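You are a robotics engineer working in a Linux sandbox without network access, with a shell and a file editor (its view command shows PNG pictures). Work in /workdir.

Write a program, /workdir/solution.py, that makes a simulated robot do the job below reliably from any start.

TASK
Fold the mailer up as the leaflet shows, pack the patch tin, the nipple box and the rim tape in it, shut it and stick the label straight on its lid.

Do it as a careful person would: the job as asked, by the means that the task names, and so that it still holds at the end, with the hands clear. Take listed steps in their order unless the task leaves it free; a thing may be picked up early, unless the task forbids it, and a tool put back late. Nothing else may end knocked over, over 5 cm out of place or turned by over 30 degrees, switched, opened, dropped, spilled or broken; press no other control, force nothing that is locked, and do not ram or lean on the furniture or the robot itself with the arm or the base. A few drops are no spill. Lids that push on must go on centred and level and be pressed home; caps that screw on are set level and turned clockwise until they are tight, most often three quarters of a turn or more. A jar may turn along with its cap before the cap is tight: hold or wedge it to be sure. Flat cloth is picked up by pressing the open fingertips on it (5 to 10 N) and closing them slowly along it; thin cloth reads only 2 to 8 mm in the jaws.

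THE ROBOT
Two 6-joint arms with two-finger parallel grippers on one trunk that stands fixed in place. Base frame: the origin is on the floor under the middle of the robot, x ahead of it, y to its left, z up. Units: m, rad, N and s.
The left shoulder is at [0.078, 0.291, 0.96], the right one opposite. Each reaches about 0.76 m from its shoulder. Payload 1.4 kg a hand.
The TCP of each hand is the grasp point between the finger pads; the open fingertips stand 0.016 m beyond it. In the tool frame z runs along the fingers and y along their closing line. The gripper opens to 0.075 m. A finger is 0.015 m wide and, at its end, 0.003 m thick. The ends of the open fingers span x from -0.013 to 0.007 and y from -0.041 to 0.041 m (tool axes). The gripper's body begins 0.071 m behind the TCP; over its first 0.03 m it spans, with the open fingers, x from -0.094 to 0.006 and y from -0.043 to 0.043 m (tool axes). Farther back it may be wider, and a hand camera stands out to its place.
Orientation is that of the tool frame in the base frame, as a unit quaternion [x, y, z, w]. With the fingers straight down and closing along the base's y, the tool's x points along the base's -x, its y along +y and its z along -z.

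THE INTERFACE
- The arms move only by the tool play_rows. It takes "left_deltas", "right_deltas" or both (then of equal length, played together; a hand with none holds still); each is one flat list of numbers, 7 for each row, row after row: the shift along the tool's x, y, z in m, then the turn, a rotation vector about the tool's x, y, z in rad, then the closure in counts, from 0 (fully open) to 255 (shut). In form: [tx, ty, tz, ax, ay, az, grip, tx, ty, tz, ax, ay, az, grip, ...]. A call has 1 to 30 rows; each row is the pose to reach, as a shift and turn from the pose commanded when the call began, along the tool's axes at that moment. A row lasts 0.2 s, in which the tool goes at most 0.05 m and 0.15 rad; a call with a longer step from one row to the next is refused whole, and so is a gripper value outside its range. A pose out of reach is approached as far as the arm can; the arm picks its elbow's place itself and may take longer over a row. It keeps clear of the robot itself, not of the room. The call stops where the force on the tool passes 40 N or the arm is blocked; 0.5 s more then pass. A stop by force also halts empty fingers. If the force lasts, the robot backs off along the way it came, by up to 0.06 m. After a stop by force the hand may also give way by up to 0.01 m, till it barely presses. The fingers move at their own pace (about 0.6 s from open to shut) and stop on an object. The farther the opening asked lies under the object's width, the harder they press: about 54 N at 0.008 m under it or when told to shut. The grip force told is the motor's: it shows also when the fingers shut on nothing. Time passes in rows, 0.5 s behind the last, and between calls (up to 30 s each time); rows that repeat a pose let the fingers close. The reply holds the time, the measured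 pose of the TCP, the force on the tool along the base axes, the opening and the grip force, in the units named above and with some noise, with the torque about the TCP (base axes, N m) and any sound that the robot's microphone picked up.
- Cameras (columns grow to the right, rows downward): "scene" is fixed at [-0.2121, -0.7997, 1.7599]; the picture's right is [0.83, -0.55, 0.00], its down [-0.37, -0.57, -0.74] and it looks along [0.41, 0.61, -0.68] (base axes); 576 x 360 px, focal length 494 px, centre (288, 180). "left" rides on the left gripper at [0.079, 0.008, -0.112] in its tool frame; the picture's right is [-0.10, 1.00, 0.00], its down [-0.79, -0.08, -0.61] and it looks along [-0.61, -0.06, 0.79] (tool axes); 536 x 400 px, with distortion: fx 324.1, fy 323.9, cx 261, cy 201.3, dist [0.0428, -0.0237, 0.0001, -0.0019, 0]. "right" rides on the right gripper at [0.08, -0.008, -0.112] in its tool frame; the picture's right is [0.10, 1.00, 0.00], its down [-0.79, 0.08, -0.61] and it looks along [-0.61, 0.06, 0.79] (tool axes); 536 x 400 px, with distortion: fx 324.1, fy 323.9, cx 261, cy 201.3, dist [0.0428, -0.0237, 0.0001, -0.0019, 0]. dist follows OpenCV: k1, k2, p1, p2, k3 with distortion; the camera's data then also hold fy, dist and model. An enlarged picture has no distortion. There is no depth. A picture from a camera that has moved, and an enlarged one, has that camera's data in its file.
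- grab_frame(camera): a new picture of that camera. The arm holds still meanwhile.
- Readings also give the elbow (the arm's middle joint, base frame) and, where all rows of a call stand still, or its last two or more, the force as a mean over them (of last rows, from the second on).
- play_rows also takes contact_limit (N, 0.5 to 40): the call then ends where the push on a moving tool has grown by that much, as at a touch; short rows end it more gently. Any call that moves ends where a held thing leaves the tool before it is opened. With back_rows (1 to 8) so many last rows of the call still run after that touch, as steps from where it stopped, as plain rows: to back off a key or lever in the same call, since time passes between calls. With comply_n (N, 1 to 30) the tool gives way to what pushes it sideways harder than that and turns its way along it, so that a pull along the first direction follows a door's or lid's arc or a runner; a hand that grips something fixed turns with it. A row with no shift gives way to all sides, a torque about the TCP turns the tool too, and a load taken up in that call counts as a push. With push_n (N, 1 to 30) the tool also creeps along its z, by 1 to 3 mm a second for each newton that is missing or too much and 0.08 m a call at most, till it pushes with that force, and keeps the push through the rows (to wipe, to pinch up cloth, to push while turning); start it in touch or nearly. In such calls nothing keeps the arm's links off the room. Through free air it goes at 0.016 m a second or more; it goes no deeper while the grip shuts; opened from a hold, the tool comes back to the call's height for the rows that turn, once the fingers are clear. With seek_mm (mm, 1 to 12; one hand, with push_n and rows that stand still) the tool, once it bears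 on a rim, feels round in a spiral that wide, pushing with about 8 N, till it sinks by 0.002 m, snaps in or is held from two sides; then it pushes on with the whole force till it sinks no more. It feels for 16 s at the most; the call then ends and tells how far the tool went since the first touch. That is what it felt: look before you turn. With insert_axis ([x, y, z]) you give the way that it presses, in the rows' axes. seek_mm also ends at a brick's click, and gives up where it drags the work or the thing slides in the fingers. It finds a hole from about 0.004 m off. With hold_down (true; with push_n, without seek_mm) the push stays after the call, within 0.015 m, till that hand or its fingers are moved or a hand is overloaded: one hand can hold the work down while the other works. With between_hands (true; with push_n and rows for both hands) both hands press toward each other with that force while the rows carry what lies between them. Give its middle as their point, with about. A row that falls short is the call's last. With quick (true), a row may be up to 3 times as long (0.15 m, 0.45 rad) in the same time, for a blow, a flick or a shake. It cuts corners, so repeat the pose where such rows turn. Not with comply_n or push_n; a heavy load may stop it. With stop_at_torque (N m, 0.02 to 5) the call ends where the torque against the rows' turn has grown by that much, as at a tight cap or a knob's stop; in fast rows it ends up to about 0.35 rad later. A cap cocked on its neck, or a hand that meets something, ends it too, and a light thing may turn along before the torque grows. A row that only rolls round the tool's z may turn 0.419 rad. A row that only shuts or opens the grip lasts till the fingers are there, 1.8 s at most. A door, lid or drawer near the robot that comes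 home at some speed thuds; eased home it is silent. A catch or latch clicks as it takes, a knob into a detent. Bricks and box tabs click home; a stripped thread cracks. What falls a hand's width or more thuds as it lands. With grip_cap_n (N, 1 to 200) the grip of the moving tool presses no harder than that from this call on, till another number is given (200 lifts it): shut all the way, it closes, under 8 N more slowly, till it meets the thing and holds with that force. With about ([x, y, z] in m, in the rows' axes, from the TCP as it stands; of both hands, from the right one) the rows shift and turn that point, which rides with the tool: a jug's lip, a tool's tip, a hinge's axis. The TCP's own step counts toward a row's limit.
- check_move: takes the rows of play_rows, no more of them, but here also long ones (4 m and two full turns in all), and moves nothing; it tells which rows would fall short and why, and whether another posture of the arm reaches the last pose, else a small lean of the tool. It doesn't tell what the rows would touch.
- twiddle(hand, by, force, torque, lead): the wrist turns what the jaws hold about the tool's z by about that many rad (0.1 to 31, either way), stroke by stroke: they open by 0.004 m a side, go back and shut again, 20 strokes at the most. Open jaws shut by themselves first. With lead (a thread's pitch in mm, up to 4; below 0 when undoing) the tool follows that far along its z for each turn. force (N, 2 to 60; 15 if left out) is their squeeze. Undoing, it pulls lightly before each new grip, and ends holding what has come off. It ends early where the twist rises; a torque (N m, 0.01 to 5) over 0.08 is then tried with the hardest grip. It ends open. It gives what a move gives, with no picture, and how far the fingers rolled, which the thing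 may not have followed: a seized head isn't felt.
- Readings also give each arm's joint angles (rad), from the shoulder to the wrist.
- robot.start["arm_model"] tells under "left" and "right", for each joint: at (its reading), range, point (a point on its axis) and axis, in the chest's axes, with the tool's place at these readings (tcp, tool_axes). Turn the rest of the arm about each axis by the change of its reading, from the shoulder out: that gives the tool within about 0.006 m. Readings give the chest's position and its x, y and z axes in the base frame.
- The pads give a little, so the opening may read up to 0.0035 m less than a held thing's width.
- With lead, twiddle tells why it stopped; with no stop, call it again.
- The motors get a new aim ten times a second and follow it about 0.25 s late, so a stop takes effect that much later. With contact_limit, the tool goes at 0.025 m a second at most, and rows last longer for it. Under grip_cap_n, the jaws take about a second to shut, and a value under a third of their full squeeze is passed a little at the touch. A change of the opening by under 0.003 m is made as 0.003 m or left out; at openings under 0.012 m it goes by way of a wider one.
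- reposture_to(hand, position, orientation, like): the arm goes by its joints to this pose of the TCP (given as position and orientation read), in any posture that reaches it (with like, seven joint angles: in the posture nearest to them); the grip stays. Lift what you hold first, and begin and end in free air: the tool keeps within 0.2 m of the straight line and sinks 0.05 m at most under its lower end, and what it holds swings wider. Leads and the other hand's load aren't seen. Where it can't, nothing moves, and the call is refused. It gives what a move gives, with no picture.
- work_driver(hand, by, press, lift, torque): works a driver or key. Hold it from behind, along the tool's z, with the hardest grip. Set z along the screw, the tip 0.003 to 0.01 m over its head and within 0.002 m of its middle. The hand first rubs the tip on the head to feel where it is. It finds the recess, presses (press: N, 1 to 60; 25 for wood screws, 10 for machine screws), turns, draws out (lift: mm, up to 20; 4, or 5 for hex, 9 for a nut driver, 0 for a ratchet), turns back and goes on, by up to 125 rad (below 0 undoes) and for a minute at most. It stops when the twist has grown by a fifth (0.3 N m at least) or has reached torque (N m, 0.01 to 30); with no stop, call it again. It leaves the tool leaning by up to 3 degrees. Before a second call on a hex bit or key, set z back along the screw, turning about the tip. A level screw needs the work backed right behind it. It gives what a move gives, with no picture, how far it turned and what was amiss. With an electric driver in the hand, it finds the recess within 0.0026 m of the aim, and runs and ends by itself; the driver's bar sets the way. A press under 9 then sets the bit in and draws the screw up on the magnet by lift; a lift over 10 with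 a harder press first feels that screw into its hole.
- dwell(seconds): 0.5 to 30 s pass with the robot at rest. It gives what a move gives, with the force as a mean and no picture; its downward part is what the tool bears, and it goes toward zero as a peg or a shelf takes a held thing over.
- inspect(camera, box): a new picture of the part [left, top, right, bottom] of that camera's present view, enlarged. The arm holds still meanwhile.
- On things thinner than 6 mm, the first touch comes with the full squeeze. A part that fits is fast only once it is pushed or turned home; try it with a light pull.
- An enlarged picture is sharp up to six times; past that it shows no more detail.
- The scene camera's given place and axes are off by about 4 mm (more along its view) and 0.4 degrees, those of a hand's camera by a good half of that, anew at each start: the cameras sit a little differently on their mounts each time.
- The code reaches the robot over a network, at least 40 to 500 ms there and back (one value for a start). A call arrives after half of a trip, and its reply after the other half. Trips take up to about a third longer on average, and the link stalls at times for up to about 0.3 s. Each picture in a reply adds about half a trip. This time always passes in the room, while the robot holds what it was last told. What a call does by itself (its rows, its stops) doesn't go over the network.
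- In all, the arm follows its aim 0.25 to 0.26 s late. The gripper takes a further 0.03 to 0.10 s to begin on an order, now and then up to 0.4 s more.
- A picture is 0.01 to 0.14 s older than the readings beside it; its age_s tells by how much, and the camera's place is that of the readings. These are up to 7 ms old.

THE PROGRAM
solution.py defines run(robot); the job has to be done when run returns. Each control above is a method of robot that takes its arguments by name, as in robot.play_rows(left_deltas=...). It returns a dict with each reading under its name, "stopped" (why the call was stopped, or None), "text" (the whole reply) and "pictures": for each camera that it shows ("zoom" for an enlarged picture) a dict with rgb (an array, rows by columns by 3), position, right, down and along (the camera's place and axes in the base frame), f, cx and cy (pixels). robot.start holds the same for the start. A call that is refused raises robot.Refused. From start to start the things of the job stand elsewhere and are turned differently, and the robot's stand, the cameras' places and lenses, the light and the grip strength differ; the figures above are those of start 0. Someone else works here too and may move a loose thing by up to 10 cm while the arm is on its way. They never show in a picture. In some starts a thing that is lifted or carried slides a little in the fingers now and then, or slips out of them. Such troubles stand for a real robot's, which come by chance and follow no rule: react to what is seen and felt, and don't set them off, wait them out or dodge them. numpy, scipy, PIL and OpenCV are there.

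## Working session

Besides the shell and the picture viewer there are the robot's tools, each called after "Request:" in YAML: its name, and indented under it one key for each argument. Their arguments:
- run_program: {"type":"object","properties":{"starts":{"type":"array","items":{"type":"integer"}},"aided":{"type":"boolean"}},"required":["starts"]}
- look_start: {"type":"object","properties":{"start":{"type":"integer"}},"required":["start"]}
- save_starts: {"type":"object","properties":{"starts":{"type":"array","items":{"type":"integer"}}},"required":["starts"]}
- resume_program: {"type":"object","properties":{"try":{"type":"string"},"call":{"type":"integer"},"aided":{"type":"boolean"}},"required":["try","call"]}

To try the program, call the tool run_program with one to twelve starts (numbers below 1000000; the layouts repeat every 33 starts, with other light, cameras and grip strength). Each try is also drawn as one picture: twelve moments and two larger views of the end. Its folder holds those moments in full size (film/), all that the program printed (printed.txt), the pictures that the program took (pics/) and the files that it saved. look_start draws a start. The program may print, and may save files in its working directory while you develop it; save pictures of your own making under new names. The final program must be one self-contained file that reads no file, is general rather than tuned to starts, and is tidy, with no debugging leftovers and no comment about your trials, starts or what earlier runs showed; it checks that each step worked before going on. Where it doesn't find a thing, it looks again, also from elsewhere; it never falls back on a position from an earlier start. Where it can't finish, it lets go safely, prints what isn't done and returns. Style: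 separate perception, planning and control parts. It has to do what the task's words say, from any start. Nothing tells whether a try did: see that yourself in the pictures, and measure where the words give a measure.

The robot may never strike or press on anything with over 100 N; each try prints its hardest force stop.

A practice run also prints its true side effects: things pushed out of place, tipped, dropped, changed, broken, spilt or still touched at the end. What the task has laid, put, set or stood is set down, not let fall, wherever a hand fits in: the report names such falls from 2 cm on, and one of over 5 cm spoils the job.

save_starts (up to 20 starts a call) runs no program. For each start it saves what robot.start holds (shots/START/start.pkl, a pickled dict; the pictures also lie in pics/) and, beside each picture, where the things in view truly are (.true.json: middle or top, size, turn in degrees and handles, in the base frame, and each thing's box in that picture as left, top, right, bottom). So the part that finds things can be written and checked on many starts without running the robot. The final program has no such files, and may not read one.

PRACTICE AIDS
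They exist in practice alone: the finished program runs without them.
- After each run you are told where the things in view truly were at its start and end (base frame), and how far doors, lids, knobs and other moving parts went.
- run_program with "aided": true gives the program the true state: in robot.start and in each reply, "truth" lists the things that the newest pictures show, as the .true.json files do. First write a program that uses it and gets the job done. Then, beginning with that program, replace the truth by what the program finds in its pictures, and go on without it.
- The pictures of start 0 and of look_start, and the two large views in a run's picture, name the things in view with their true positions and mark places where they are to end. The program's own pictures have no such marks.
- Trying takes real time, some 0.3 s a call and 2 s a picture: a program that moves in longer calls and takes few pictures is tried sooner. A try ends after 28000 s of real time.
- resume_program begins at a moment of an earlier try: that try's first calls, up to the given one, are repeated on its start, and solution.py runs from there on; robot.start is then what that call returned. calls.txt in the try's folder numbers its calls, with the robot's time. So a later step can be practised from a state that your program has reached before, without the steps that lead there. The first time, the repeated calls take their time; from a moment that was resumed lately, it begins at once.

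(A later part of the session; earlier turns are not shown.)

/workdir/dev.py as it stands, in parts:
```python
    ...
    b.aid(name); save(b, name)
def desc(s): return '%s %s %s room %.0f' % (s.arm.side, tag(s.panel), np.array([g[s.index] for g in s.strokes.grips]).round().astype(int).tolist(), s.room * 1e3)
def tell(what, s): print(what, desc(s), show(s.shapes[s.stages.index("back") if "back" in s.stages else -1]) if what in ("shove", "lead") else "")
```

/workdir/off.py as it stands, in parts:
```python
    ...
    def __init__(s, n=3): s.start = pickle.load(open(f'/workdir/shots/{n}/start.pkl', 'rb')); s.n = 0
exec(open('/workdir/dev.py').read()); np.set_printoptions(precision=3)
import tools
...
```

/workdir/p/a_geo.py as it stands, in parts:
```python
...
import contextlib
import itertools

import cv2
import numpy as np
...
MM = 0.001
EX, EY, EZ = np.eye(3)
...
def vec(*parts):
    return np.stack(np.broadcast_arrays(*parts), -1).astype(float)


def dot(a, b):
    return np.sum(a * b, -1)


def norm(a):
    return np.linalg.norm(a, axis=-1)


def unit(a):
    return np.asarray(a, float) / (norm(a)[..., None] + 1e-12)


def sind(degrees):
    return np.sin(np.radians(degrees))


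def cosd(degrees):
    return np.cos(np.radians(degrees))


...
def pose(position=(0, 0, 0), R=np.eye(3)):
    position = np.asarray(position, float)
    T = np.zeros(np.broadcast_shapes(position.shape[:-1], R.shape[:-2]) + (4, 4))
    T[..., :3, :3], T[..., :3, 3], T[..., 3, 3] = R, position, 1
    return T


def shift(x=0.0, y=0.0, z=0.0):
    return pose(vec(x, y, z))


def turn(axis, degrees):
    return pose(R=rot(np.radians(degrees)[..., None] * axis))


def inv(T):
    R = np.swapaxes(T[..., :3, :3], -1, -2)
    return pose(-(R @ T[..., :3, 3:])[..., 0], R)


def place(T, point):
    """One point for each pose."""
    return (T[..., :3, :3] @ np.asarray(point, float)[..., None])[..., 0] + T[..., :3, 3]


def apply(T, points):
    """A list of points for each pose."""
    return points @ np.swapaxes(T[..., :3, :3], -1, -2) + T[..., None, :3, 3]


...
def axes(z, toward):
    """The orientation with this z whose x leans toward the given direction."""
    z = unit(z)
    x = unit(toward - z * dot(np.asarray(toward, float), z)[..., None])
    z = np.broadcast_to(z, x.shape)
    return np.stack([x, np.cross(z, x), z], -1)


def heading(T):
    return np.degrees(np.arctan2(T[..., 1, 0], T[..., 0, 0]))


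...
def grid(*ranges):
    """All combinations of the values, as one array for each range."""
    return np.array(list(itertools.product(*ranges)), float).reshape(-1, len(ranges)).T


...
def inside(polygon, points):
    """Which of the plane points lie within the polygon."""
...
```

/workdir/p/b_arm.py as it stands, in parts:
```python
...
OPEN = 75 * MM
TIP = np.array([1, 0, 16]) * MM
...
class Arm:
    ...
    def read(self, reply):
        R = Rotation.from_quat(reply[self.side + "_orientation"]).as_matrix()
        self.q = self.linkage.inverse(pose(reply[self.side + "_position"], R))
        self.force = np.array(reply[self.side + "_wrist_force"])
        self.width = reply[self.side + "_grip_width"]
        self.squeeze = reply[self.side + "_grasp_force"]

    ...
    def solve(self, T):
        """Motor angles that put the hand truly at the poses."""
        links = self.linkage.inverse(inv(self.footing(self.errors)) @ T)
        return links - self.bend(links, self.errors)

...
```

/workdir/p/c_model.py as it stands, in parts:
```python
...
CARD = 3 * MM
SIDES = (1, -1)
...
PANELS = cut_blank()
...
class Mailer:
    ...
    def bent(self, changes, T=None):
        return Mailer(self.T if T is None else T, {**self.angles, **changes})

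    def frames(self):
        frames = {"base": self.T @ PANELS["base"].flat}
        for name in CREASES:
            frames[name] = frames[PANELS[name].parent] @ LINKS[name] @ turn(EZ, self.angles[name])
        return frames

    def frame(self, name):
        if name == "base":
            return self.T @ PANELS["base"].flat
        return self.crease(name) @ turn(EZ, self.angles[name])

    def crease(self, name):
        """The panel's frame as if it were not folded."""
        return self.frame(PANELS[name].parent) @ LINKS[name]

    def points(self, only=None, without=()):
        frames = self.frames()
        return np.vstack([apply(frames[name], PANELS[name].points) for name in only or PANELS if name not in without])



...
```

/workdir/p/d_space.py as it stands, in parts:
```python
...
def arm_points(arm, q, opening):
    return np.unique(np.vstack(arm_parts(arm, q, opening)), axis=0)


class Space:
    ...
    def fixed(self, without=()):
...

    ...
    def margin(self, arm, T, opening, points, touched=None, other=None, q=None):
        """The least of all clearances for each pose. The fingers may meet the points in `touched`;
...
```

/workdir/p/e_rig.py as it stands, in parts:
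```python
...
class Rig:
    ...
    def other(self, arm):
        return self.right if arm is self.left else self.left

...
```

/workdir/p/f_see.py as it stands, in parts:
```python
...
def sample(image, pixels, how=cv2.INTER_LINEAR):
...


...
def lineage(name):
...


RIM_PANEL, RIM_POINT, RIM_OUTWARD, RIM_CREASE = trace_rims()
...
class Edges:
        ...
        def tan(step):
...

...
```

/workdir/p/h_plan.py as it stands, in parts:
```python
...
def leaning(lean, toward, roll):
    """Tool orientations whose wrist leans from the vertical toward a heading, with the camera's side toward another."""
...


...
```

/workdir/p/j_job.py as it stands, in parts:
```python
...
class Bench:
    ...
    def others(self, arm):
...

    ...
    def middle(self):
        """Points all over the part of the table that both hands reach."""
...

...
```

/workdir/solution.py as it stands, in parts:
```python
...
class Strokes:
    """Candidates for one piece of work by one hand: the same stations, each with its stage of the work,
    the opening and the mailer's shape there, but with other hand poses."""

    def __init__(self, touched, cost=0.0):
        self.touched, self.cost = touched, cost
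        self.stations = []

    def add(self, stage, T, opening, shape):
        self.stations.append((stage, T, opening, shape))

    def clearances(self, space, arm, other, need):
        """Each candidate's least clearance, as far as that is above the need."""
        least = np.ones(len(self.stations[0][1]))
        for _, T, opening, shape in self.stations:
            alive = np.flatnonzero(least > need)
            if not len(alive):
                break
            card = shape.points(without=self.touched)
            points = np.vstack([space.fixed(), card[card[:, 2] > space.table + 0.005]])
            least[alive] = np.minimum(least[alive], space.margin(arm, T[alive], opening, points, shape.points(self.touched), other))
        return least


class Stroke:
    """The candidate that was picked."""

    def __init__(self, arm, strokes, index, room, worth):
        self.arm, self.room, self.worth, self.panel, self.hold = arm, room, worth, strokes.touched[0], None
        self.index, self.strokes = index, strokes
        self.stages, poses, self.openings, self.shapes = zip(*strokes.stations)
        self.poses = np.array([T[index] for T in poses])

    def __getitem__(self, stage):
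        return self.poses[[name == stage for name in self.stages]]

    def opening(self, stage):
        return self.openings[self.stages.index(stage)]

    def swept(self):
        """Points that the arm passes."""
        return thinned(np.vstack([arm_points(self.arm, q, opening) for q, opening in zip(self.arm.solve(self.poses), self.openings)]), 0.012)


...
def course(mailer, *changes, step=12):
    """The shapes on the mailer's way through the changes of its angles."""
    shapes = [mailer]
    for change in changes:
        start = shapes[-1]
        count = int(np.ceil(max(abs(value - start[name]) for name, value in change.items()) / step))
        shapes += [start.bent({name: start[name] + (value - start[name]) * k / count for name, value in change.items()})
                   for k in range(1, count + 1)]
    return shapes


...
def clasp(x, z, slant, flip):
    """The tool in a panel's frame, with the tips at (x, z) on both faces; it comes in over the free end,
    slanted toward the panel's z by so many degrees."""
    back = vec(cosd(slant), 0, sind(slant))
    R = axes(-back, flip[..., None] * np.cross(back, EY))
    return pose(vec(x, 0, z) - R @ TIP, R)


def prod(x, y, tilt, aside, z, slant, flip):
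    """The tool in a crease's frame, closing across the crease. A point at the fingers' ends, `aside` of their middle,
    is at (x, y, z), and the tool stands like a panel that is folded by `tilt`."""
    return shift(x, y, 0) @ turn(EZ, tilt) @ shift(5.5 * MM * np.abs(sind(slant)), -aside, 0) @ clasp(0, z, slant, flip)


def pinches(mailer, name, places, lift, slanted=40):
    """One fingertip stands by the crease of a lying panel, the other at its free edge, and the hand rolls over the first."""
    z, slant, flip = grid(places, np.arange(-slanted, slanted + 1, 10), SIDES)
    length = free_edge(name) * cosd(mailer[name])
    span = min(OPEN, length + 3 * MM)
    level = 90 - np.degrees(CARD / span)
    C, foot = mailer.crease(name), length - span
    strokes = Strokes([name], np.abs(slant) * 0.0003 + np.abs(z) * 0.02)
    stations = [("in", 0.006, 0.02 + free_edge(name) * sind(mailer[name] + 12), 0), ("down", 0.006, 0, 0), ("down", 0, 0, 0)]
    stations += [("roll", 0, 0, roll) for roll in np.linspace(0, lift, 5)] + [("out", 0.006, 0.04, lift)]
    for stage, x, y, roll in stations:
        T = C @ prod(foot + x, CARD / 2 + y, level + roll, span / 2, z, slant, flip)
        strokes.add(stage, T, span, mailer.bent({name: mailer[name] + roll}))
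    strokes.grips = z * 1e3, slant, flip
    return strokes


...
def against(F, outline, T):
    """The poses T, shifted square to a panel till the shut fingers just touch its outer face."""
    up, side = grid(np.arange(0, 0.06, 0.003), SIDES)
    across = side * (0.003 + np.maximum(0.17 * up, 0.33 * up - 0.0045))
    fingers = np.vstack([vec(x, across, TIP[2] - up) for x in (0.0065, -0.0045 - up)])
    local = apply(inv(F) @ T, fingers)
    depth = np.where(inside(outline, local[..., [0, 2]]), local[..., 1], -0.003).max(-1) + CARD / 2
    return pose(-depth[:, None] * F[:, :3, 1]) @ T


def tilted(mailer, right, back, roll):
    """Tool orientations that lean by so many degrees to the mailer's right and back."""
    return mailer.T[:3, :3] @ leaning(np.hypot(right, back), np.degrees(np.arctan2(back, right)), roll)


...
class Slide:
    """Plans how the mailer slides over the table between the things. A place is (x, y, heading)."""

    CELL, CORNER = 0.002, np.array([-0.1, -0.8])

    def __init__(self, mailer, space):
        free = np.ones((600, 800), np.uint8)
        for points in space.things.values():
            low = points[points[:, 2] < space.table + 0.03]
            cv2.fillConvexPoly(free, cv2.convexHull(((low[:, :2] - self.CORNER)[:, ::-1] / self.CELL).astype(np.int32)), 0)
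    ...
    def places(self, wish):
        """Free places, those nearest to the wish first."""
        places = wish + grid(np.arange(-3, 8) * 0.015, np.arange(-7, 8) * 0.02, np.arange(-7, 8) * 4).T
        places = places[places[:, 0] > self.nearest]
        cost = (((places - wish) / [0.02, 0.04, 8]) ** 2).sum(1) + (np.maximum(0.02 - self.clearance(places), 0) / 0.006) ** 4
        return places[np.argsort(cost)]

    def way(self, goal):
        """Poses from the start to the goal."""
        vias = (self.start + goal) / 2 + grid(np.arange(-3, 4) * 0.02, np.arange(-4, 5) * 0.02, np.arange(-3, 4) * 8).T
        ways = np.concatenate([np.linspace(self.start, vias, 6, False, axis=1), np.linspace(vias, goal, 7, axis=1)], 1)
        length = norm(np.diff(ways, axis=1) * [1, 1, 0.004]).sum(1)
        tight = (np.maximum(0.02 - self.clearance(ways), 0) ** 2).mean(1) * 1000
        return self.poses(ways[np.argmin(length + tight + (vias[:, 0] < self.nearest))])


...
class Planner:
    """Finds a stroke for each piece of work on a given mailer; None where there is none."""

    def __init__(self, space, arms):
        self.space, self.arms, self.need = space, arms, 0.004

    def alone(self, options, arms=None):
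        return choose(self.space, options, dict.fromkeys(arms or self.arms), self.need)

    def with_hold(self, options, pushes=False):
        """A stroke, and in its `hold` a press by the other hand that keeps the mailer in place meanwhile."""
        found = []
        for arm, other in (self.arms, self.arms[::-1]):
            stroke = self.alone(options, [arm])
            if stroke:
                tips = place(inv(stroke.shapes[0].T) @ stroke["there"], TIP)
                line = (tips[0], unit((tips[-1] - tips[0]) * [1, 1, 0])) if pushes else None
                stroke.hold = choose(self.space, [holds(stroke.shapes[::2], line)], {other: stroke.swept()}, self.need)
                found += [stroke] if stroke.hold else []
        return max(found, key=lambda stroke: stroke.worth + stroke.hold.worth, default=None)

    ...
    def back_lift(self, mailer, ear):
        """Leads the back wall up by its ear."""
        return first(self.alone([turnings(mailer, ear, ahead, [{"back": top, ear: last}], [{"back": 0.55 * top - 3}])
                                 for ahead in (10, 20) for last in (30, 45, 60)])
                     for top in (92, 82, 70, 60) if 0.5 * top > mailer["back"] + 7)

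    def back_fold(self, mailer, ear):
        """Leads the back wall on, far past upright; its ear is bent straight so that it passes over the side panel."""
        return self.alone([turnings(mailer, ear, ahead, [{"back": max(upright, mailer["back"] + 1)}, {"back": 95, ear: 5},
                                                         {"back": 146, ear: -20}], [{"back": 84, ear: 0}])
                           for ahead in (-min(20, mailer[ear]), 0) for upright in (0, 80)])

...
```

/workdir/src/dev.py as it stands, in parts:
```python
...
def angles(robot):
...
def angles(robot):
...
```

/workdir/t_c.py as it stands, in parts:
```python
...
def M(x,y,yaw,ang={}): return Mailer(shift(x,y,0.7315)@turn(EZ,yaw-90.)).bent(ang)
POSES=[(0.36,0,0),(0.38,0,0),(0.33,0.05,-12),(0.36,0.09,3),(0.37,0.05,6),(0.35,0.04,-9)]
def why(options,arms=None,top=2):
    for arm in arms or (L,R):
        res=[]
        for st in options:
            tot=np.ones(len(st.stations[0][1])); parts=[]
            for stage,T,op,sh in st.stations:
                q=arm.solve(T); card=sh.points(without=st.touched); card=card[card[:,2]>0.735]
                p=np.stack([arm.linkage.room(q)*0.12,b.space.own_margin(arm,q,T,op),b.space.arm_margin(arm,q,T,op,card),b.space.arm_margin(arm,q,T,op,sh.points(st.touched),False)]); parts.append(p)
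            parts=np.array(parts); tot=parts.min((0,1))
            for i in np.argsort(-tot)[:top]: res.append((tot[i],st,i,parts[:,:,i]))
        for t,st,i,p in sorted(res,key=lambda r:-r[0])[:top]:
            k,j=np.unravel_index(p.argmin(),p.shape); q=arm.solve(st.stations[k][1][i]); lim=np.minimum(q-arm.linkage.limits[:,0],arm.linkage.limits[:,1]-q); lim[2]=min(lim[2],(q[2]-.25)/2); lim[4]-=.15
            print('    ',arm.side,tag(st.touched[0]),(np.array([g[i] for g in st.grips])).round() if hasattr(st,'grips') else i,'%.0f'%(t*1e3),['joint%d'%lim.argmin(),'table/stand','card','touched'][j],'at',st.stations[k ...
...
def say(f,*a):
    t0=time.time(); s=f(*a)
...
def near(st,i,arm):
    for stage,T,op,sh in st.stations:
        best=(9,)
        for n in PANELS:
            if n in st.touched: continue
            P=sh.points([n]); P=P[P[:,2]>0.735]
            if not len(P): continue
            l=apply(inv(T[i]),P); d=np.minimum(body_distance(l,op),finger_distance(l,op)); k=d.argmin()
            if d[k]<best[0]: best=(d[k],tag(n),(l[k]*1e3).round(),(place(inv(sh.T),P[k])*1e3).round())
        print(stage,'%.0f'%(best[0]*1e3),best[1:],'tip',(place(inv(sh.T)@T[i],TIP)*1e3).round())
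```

```bash
cd /workdir && cat > p/i_strokes.py <<'EOF'


class Strokes:
    """Candidates for one piece of work by one hand: the same stations, each with its stage of the work,
    the opening and the mailer's shape there, but with other hand poses."""

    def __init__(self, touched, cost=0.0):
        self.touched, self.cost = touched, cost
        self.stations = []

    def add(self, stage, T, opening, shape):
        self.stations.append((stage, T, opening, shape))

    def clearances(self, space, arm, other, floor):
        """Each candidate's least clearance; one that falls under the floor is not followed further."""
        least = np.where(self.cost + np.zeros(len(self.stations[0][1])) < 1, 1.0, -1.0)
        for _, T, opening, shape in self.stations[::4] + self.stations[2::4] + self.stations[1::2]:
            alive = least > floor
            least[~alive] -= 0.001
            if alive.any():
                touched, card = shape.parted(self.touched)
                points = np.vstack([space.fixed(), card[card[:, 2] > space.table + 0.005]])
                least[alive] = np.minimum(least[alive], space.margin(arm, T[alive], opening, points, touched, other))
        return least


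class Stroke:
    """The candidate that was picked."""

    def __init__(self, arm, strokes, index, room, worth):
        self.arm, self.room, self.worth, self.panel, self.hold = arm, room, worth, strokes.touched[0], None
        self.stages, poses, self.openings, self.shapes = zip(*strokes.stations)
        self.poses = np.array([T[index] for T in poses])

    def __getitem__(self, stage):
        return self.poses[[name == stage for name in self.stages]]

    def opening(self, stage):
        return self.openings[self.stages.index(stage)]

    def swept(self):
        """Points that the arm passes."""
        return thinned(np.vstack([arm_points(self.arm, q, opening) for q, opening in zip(self.arm.solve(self.poses), self.openings)]), 0.015)


def search(space, arm, make, bounds, other=None):
    """The stroke with the most room for its cost that `make` gives for values within the bounds.
    `other` are the points that the other arm takes up, if it is at work."""
    random, (low, high) = np.random.default_rng(0), np.array(bounds, float).T
    x, floor = random.uniform(low, high, (700, len(low))), -0.004
    for spread in (0.12, 0.06, 0.03, 0.0):
        strokes = make(*x.T)
        room = strokes.clearances(space, arm, other, floor)
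        worth = np.minimum(room, 0.016) - strokes.cost + np.minimum(room - 0.006, 0) * 3
        order = np.argsort(-worth)
        stroke, floor = Stroke(arm, strokes, order[0], room[order[0]], worth[order[0]]), max(floor, min(room[order[:6]].min() - 0.002, 0.006))
        stroke.x, stroke.strokes, stroke.index = x[order[0]], strokes, order[0]
        if room.max() < -0.045:
            break
        x = x[np.tile(order[:6], 20)]
        x[6:] = np.clip(x[6:] + spread * (high - low) * random.normal(size=x[6:].shape), low, high)
    return stroke


def course(mailer, *changes, step=12):
    """The shapes on the mailer's way through the changes of its angles."""
    shapes = [mailer]
    for change in changes:
        start = shapes[-1]
        count = int(np.ceil(max(abs(value - start[name]) for name, value in change.items()) / step))
        shapes += [start.bent({name: start[name] + (value - start[name]) * k / count for name, value in change.items()})
                   for k in range(1, count + 1)]
    return shapes


def thinned(points, cell):
    return points[np.unique(np.round(points / cell).astype(int), axis=0, return_index=True)[1]]


def clasp(x, z, slant, flip):
    """The tool in a panel's frame, with the tips at (x, z) on both faces; it comes in over the free end,
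    slanted toward the panel's z by so many degrees. The sign of `flip` tells which way round it is."""
    back = vec(cosd(slant), 0, sind(slant))
    R = axes(-back, np.where(flip < 0, -1, 1)[..., None] * np.cross(back, EY))
    return pose(vec(x, 0, z) - R @ TIP, R)


def prod(x, y, tilt, aside, z, slant, flip):
    """The tool in a crease's frame, closing across the crease. A point at the fingers' ends, `aside` of their middle,
    is at (x, y, z), and the tool stands like a panel that is folded by `tilt`."""
    return shift(x, y, 0) @ turn(EZ, tilt) @ shift(5.5 * MM * np.abs(sind(slant)), -aside, 0) @ clasp(0, z, slant, flip)


def tilted(mailer, right, back, roll):
    """Tool orientations that lean by so many degrees to the mailer's right and back."""
    return mailer.T[:3, :3] @ leaning(np.hypot(right, back), np.degrees(np.arctan2(back, right)), roll)


def free_edge(name):
    return 69 * MM if kind(name) == "inner" else PANELS[name].length


def pinches(mailer, name, lift, z, slant, flip):
    """One fingertip stands by the crease of a lying panel, the other at its free edge, and the hand rolls over the first."""
    length = free_edge(name) * cosd(mailer[name])
    span = min(OPEN, length + 3 * MM)
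    level, C = 90 - np.degrees(CARD / span), mailer.crease(name)
    strokes = Strokes([name], np.abs(slant) * 0.0004 + np.abs(z) * 0.02 + (name == "front") * (np.abs(z) < 0.026))
    stations = [("in", 0.006, 0.02 + free_edge(name) * sind(mailer[name] + 12), 0), ("down", 0.006, 0, 0), ("down", 0, 0, 0)]
    stations += [("roll", 0, 0, roll) for roll in np.linspace(0, lift, 5)] + [("out", 0.006, 0.04, lift)]
    for stage, x, y, roll in stations:
        T = C @ prod(length - span + x, CARD / 2 + y, level + roll, span / 2, z, slant, flip)
        strokes.add(stage, T, span, mailer.bent({name: mailer[name] + roll}))
    return strokes


def turnings(mailer, name, ahead, there, back, along, slant, flip, depth=0.022):
    """The jaws go over a panel's cut edge (so far along it), shut, lead the card through the changes `there` and `back`,
    and leave. They come in turned `ahead` of the panel, so that its edge lies on one finger and its face under the other."""
    index = np.flatnonzero((RIM_PANEL == list(PANELS).index(name)) & (RIM_CREASE < 0))
    index = index[(along * (len(index) - 1)).astype(int)]
    rim, outward, way = RIM_POINT[index][:, [0, 2]], RIM_OUTWARD[index][:, [0, 2]], vec(cosd(slant), sind(slant))
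    tips = rim - depth * way
    pad = [tips + up * way + across * way[:, ::-1] * [1, -1] for up in (-0.004, 0.6 * depth) for across in (-0.008, 0.008)]
    good = (dot(way, outward) > 0.45) & inside(PANELS[name].shape, np.array(pad)).all(0) & (tips[:, 0] > 0.018)
    strokes, grip, edge = Strokes([name], 1.0 * ~good), clasp(*tips.T, slant, flip), rim[:, 0]
    opening = 0.018 + depth * np.tan(np.radians(abs(ahead))) if ahead else 0.03
    T = mailer.frame(name) @ shift(edge) @ turn(EZ, ahead) @ shift(-edge, (edge - tips[:, 0]) * np.tan(np.radians(ahead)) / 2) @ grip
    strokes.add("in", T @ shift(z=-depth - 0.015), opening, mailer)
    strokes.add("over", T, opening, mailer)
    shapes = course(mailer.bent({name: mailer[name] + ahead}), *there)
    for stage, shape in [("there", shape) for shape in shapes] + [("back", shape) for shape in course(shapes[-1], *back)]:
        T = shape.frame(name) @ grip
        strokes.add(stage, T, CARD, shape)
    strokes.add("open", T, 0.036, shape)
    strokes.add("out", T @ shift(z=-depth - 0.015), 0.036, shape)
    return strokes


def against(F, outline, T):
    """The poses T, shifted square to a panel till the shut fingers just touch its outer face."""
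    up, side = grid(np.arange(0, 0.06, 0.004), SIDES)
    across = side * (0.003 + np.maximum(0.17 * up, 0.33 * up - 0.0045))
    fingers = np.vstack([vec(x, across, TIP[2] - up) for x in (0.0065, -0.0045 - up)])
    local = apply(inv(F) @ T, fingers)
    depth = np.where(inside(outline, local[..., [0, 2]]), local[..., 1], -0.003).max(-1) + CARD / 2
    return pose(-depth[:, None] * F[:, :3, 1]) @ T


def sweeps(shapes, name, reach, z, *leans):
    """The shut fingers go behind a panel and push on its outer face through the shapes. The leans are the tool's
    (to the right, to the back, roll) at first, and their change on the way. Where it leans over the panel,
    the fingers bear on the free edge."""
    first, change, length = np.array(leans[:3]), np.array(leans[3:]), PANELS[name].length
    strokes = Strokes([name], norm(change.T) * 0.00003 + (name == "front") * (np.abs(z) < 0.026))
    for share, shape in zip(np.linspace(0, 1, len(shapes)), shapes):
        F, R = shape.frame(name), tilted(shape, *(first + share * change))
        back = -R[..., 2] @ F[:3, :3]
        ahead = np.degrees(np.arctan2(back[:, 1], back[:, 0])).clip(0)
        strokes.cost = strokes.cost + 0.00003 * ahead + (ahead > 70)
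        F = F @ shift(length) @ turn(EZ, ahead) @ shift(-length)
        T = against(F, PANELS[name].shape, pose(place(F, vec(reach, 0, z)) - R @ TIP, R))
        if not share:
            under = pose(-0.007 * F[:, :3, 1]) @ T
            strokes.add("in", pose((length - reach + 0.012) * F[:, :3, 0]) @ under, 0.0, shape)
            strokes.add("under", under, 0.0, shape)
        strokes.add("there", T, 0.0, shape)
    return strokes


def presses(shapes, x, y, way, slant, flip, opening=0.07):
    """Both open fingertips come down on card that lies flat, either side of (x, y), and stay on it through the shapes."""
    lying = [name for name in PANELS if all(abs(shape[crease]) < 3 for shape in shapes for crease in lineage(name))]
    spot = shift(x, y, CARD / 2) @ turn(EZ, way)
    soles = apply(spot, grid((-0.045, -0.033, 0.033, 0.045), (-0.012, 0.012), [0]).T)
    borne = np.any([inside(PANELS[name].shape, apply(inv(PANELS[name].flat), soles)[..., [0, 2]]) for name in lying], 0).all(1)
    local = spot @ turn(EX, 90) @ prod(0, 0, 90, 0, 0, slant, flip)
    strokes = Strokes(["base"], ~borne + 0.03 * np.hypot(x, y) + np.abs(slant) * 0.0002)
    strokes.add("in", shift(z=0.04) @ shapes[0].T @ local, opening, shapes[0])
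    for shape in shapes:
        strokes.add("down", shape.T @ local, opening, shape)
    return strokes


def holds(shapes, line, x, y, *rest):
    """Presses that keep the mailer in place; the nearer to the line of a push (a point and a way), the better."""
    strokes = presses(shapes, x, y, *rest)
    if line:
        strokes.cost = strokes.cost + 0.1 * np.abs(np.cross(vec(x, y, 0) - line[0], line[1])[:, 2])
    return strokes


class Slide:
    """Plans how the mailer slides over the table between the things. A place is (x, y, heading)."""

    CELL, CORNER = 0.002, np.array([-0.1, -0.8])

    def __init__(self, mailer, space):
        free = np.ones((600, 800), np.uint8)
        for points in space.things.values():
            low = points[points[:, 2] < space.table + 0.03]
            cv2.fillConvexPoly(free, cv2.convexHull(((low[:, :2] - self.CORNER)[:, ::-1] / self.CELL).astype(np.int32)), 0)
        self.room = cv2.distanceTransform(free, cv2.DIST_L2, 5) * self.CELL
        self.shape = thinned(mailer.bent({}, np.eye(4)).points() * [1, 1, 0], 0.02).astype(np.float32)
        self.start, self.height = np.r_[mailer.T[:2, 3], heading(mailer.T)], mailer.T[2, 3]
        self.nearest = space.front + (0.045 if mailer["front"] > 60 else 0.06)

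    def poses(self, places):
        return shift(places[..., 0], places[..., 1], self.height) @ turn(EZ, places[..., 2])

    def clearance(self, places):
        points = apply(self.poses(places).astype(np.float32), self.shape)[..., :2]
        return sample(self.room, (points - self.CORNER)[..., ::-1] / self.CELL).min(-1)

    def places(self, wish):
        """Free places, those nearest to the wish first."""
        places = wish + grid(np.arange(-3, 8) * 0.015, np.arange(-7, 8) * 0.02, np.arange(-7, 8) * 4).T
        places = places[places[:, 0] > self.nearest]
        cost = (((places - wish) / [0.02, 0.04, 8]) ** 2).sum(1) + (np.maximum(0.02 - self.clearance(places), 0) / 0.006) ** 4
        return places[np.argsort(cost)]

    def way(self, goal):
        """Poses from the start to the goal."""
        vias = (self.start + goal) / 2 + grid(np.arange(-3, 4) * 0.02, np.arange(-4, 5) * 0.02, np.arange(-3, 4) * 8).T
        ways = np.concatenate([np.linspace(self.start, vias, 6, False, axis=1), np.linspace(vias, goal, 7, axis=1)], 1)
        length = norm(np.diff(ways, axis=1) * [1, 1, 0.004]).sum(1)
        tight = (np.maximum(0.02 - self.clearance(ways), 0) ** 2).mean(1) * 1000
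        return self.poses(ways[np.argmin(length + tight + (vias[:, 0] < self.nearest))])


def first(results):
    return next((result for result in results if result), None)


FLIP = (-1, 1)


class Planner:
    """Finds a stroke for each piece of work on a given mailer; None where there is none."""

    def __init__(self, space, arms):
        self.space, self.arms, self.need = space, arms, 0.004

    def own(self, name):
        """The arm on a side panel's side, or both for a panel in the middle."""
        return self.arms if isinstance(name, str) else [arm for arm in self.arms if arm.sign == -name[1]]

    def alone(self, makers, bounds, arms=None, other=None):
        found = [search(self.space, arm, make, bounds, other) for make in makers for arm in arms or self.arms]
        return max((stroke for stroke in found if stroke.room > self.need), key=lambda stroke: stroke.worth, default=None)

    def with_hold(self, makers, bounds, arms, pushes=False):
        """A stroke, and in its `hold` a press by the other hand that keeps the mailer in place meanwhile."""
        found = []
        for stroke in filter(None, (self.alone(makers, bounds, [arm]) for arm in arms)):
            tips = place(inv(stroke.shapes[0].T) @ stroke["there"], TIP)
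            line = (tips[0], unit((tips[-1] - tips[0]) * [1, 1, 0])) if pushes else None
            stroke.hold = self.alone([partial(holds, stroke.shapes[::3], line)], [(-0.19, 0.19), (-0.06, 0.12), (0, 180), (-45, 45), FLIP],
                                     [arm for arm in self.arms if arm is not stroke.arm], stroke.swept())
            found += [stroke] if stroke.hold else []
        return max(found, key=lambda stroke: stroke.worth + stroke.hold.worth, default=None)

    def shove(self, mailer, way):
        return self.alone([partial(presses, [mailer.bent({}, T) for T in way])], [(-0.04, 0.04), (-0.015, 0.015), (0, 180), (-45, 45), FLIP])

    def pinch(self, mailer, name):
        half = 0.065 if name == "front" else 0.008 if kind(name) == "inner" else 0.012
        return first(self.alone([partial(pinches, mailer, name, lift)], [(-half, half), (-most, most), FLIP], self.own(name))
                     for most, lift in ((10, 55), (10, 45), (20, 45)))

    def front_sweep(self, mailer):
        return self.with_hold([partial(sweeps, course(mailer, {"front": 149}), "front", 0.054)],
                              [(-0.06, 0.06), (-25, 25), (-35, 0), (-180, 180), (0, 0), (-10, 25), (0, 0)], self.arms, True)

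    def leads(self, mailer, name, ways):
        return self.alone([partial(turnings, mailer, name, *way) for way in ways], [(0, 1), (-100, 100), FLIP], self.own(name))

    def back_lift(self, mailer, ear):
        """Leads the back wall up by its ear."""
        return first(self.leads(mailer, ear, [(20, [{"back": top, ear: last}], [{"back": 0.55 * top - 3}]) for last in (35, 55)])
                     for top in (92, 80, 70, 60) if 0.5 * top > mailer["back"] + 7)

    def back_fold(self, mailer, ear):
        """Leads the back wall on, far past upright; its ear is bent straight so that it passes over the side panel."""
        there = [{"back": 95, ear: 5}, {"back": 146, ear: -20}]
        return self.leads(mailer, ear, [(ahead, there, [{"back": 84, ear: 0}]) for ahead in (-min(20, mailer[ear]), 0)])

    def ear_sweep(self, mailer, ear, top):
        low = min(PANELS[ear].low, PANELS[ear].high, key=lambda z: place(mailer.frame(ear), z * EZ)[2])
        z, side = low - np.sign(low) * 0.011, ear[1]
        return self.with_hold([partial(sweeps, course(mailer, {ear: top}), ear, 0.038)],
                              [(z, z), sorted((15 * side, 55 * side)), (-40, 15), (-180, 180), sorted((-45 * side, 10 * side)), (-40, 30), (-60, 60)],
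                              self.own(ear))
EOF
python3 - <<'EOF'
p='/workdir/p/a_geo.py'; s=open(p).read()
s=s.replace("import itertools\n","import itertools\nfrom functools import partial\n"); open(p,'w').write(s)
p='/workdir/p/c_model.py'; s=open(p).read()
a=s.index("    def points(self"); 
s=s[:a]+'''    def points(self):
        return self.parted([])[1]

    def parted(self, names):
        """Points on these panels, and points on all others."""
        points = {name: apply(frame, PANELS[name].points) for name, frame in self.frames().items()}
        return [np.vstack([np.zeros((0, 3))] + [P for name, P in points.items() if (name in names) == which]) for which in (True, False)]


def kind(name):
    return name if isinstance(name, str) else name[0]
'''
open(p,'w').write(s)
p='/workdir/dev.py'; s=open(p).read()
s=s.replace("np.array([g[s.index] for g in s.strokes.grips]).round().astype(int).tolist()","[round(v, 3) if abs(v) < 1 else round(v) for v in s.x.tolist()]"); open(p,'w').write(s)
s=open('/workdir/t_c.py').read().replace("sh.points([n])","sh.parted([n])[0]").replace("sh.points(without=st.touched)","sh.parted(st.touched)[1]").replace("sh.points(st.touched)","sh.parted(st.touched)[0]"); open('/workdir/t_c.py','w').write(s)
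EOF
cat > t1.py <<'EOF'
exec(open('/workdir/t_c.py').read())
e=('back ear',-1)
for P in POSES[:1]+[(0.33,0.03,0),(0.36,0.09,3)]:
    print(P); say(PL.pinch,M(*P),'front'); say(PL.front_sweep,M(*P,{'front':21})); m=M(*P,{'front':84})
    say(PL.pinch,m,e); say(PL.back_lift,m.bent({e:21}),e); say(PL.back_lift,m.bent({e:31,'back':32}),e); say(PL.back_fold,m.bent({e:31,'back':45}),e)
    m=M(*P,{'front':84,'back':84})
    for ear in itertools.product(('back ear','front ear'),SIDES):
        say(PL.ear_sweep,m,ear,157); m=m.bent({ear:92})
EOF
python3 t1.py
```

```text
(0.36, 0, 0)
   right front [-0.061, -7, -0.282] room 16  0.4s
   left front [0.031, 6, -13, -175, 0.0, -8, 0.0] room 18 | right base [-0.027, 0.108, 112, 1, -0.86] room 17 1.1s
   left beL [-0.004, -16, -0.318] room 16  0.3s
   left beL [0.725, 13, -0.555] room 9  0.5s
   left beL [0.697, 26, -1] room 9  0.5s
   left beL [0.662, 47, 0.098] room 13  0.6s
   right beR [0.017, 55, -18, 33, -29, -2, -40] room 11 | left base [-0.178, -0.002, 54, 0.196, 0.077] room 17 0.8s
   left beL [-0.017, -34, -5, -33, 0.556, -26, 3] room 10 | right base [0.175, -0.005, 127, 0.849, -0.816] room 18 0.8s
   right feR [-0.017, 29, -3, 8, -3, 5, 3] room 17 | left base [-0.164, 0.001, 91, -2, 0.205] room 21 0.9s
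   left feL [0.017, -36, -13, -158, 14, 16, -29] room 17 | right base [0.178, -0.028, 12, 7, 0.128] room 17 1.0s
(0.33, 0.03, 0)
   left front [0.053, 0.055, 0.521] room 16  0.5s
   right front [0.033, 23, 0.0, -3, 0.0, -10, 0.0] room 15 | left base [-0.038, 0.115, 68, 0.126, 0.442] room 17 1.1s
   left beL [-0.012, -7, -1] room 16  0.2s
   left beL [0.659, 16, -0.379] room 7  0.5s
   left beL [0.678, 29, -0.988] room 8  0.4s
   left beL [0.708, 48, 0.49] room 17  0.5s
   right beR [0.017, 55, -18, 33, -29, -2, -40] room 11 | left base [-0.18, -0.01, 37, -0.266, 0.031] room 17 0.8s
   left beL [-0.017, -34, -5, -33, 0.556, -26, 3] room 10 | right base [0.175, -0.005, 127, 0.849, -0.816] room 18 0.8s
   right feR [-0.017, 25, -4, -10, -2, 7, 15] room 16 | left base [-0.174, -0.001, 94, -0.081, 0.224] room 24 0.9s
   left feL [0.017, -38, 3, 180, 6, -0.663, -8] room 16 | right base [0.19, -0.005, 138, -0.369, -0.234] room 22 0.9s
(0.36, 0.09, 3)
   left front [0.061, -0.024, 0.472] room 16  0.3s
   right front [-0.028, 17, -10, -13, 0.0, -0.776, 0.0] room 17 | left base [0.029, 0.12, 55, -4, 0.572] room 17 1.2s
   left beL [-0.012, -10, -0.385] room 15  0.2s
   left beL [0.732, 13, -0.567] room 6  0.4s
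   left beL [0.668, 29, -1] room 9  0.5s
   left beL [0.771, 40, 0.586] room 9  0.3s
   right beR [0.017, 55, -14, 35, -40, -5, -37] room 11 | left base [-0.161, 0.004, 91, 0.019, 0.519] room 17 0.8s
   left beL [-0.017, -36, -3, -32, 14, -27, 27] room 13 | right base [0.19, 0.0, 131, 5, 0.458] room 20 0.9s
   right feR [-0.017, 29, -3, 8, -3, 5, 3] room 17 | left base [-0.152, 0.006, 102, -2, 0.487] room 17 0.8s
   left feL [0.017, -36, -12, -177, 6, 16, -14] room 16 | right base [0.19, -0.005, 138, -0.369, -0.234] room 22 0.9s
```

```bash
cd /workdir && ls && ls p x runs | head -100 && cat b.sh && cat x/f5.py && wc -l p/*.py dev.py
```

```text
__pycache__
an1.py
an2.py
an3.py
an4.py
an5.py
an6.py
b.sh
calall.pkl
dev.py
geo.py
hs.py
off.py
outl.py
p
pics
recal.py
rect.py
runs
shots
solution.py
src
start0
sv.py
t1.py
t_b.py
t_c.py
t_find.py
tools.py
top.py
truth.py
v
x
p:
a_geo.py
b_arm.py
c_model.py
d_space.py
e_rig.py
f_see.py
g_eyes.py
h_plan.py
i_strokes.py
j_job.py
k_fold.py

runs:
003_start1
004_start1
005_start3
005_start7
006_start1
006_start11
006_start9
007_start3
008_start3
009_start3
010_start3
011_start3
012_start3
013_start3
014_start3
015_start3
016_start3
017_start3
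018_start3
019_start3
020_start3
021_start3
022_start3
023_start3
024_start3
025_start3
026_start15
026_start2
026_start28
026_start3
027_start3
028_start3
029_start3
030_start3
031_start3
032_start3
033_start3
034_start3

x:
cal.py
f1.py
f2.py
f3.py
f4.py
f5.py
k1.py
#!/bin/bash
cd /workdir; cat p/[a-y]_*.py dev.py "$@" > solution.py; python3 -m py_compile solution.py

def run(robot):
    b = auto(robot, "back"); rig = b.rig; P = b.planner; ear = ("back ear", -1)
    for i in range(2):
        b.lead(b.planned(lambda m: P.back_fold(m, ear), (0.33, 0.03, -90)))
        if b.mailer["back"] > 78: break
    keep(b, "walls")
    for ear in itertools.product(("back ear", "front ear"), SIDES):
        b.sweep(b.planned(lambda m: P.ear_sweep(m, ear, 157), (0.36, 0.02, -90)), 3)
    for arm in rig.arms: b.rest(arm)
    keep(b, "ears")
  164 p/a_geo.py
  140 p/b_arm.py
  100 p/c_model.py
  131 p/d_space.py
   87 p/e_rig.py
  271 p/f_see.py
   44 p/g_eyes.py
   43 p/h_plan.py
  293 p/i_strokes.py
   66 p/j_job.py
  114 p/k_fold.py
   90 dev.py
 1543 total
```

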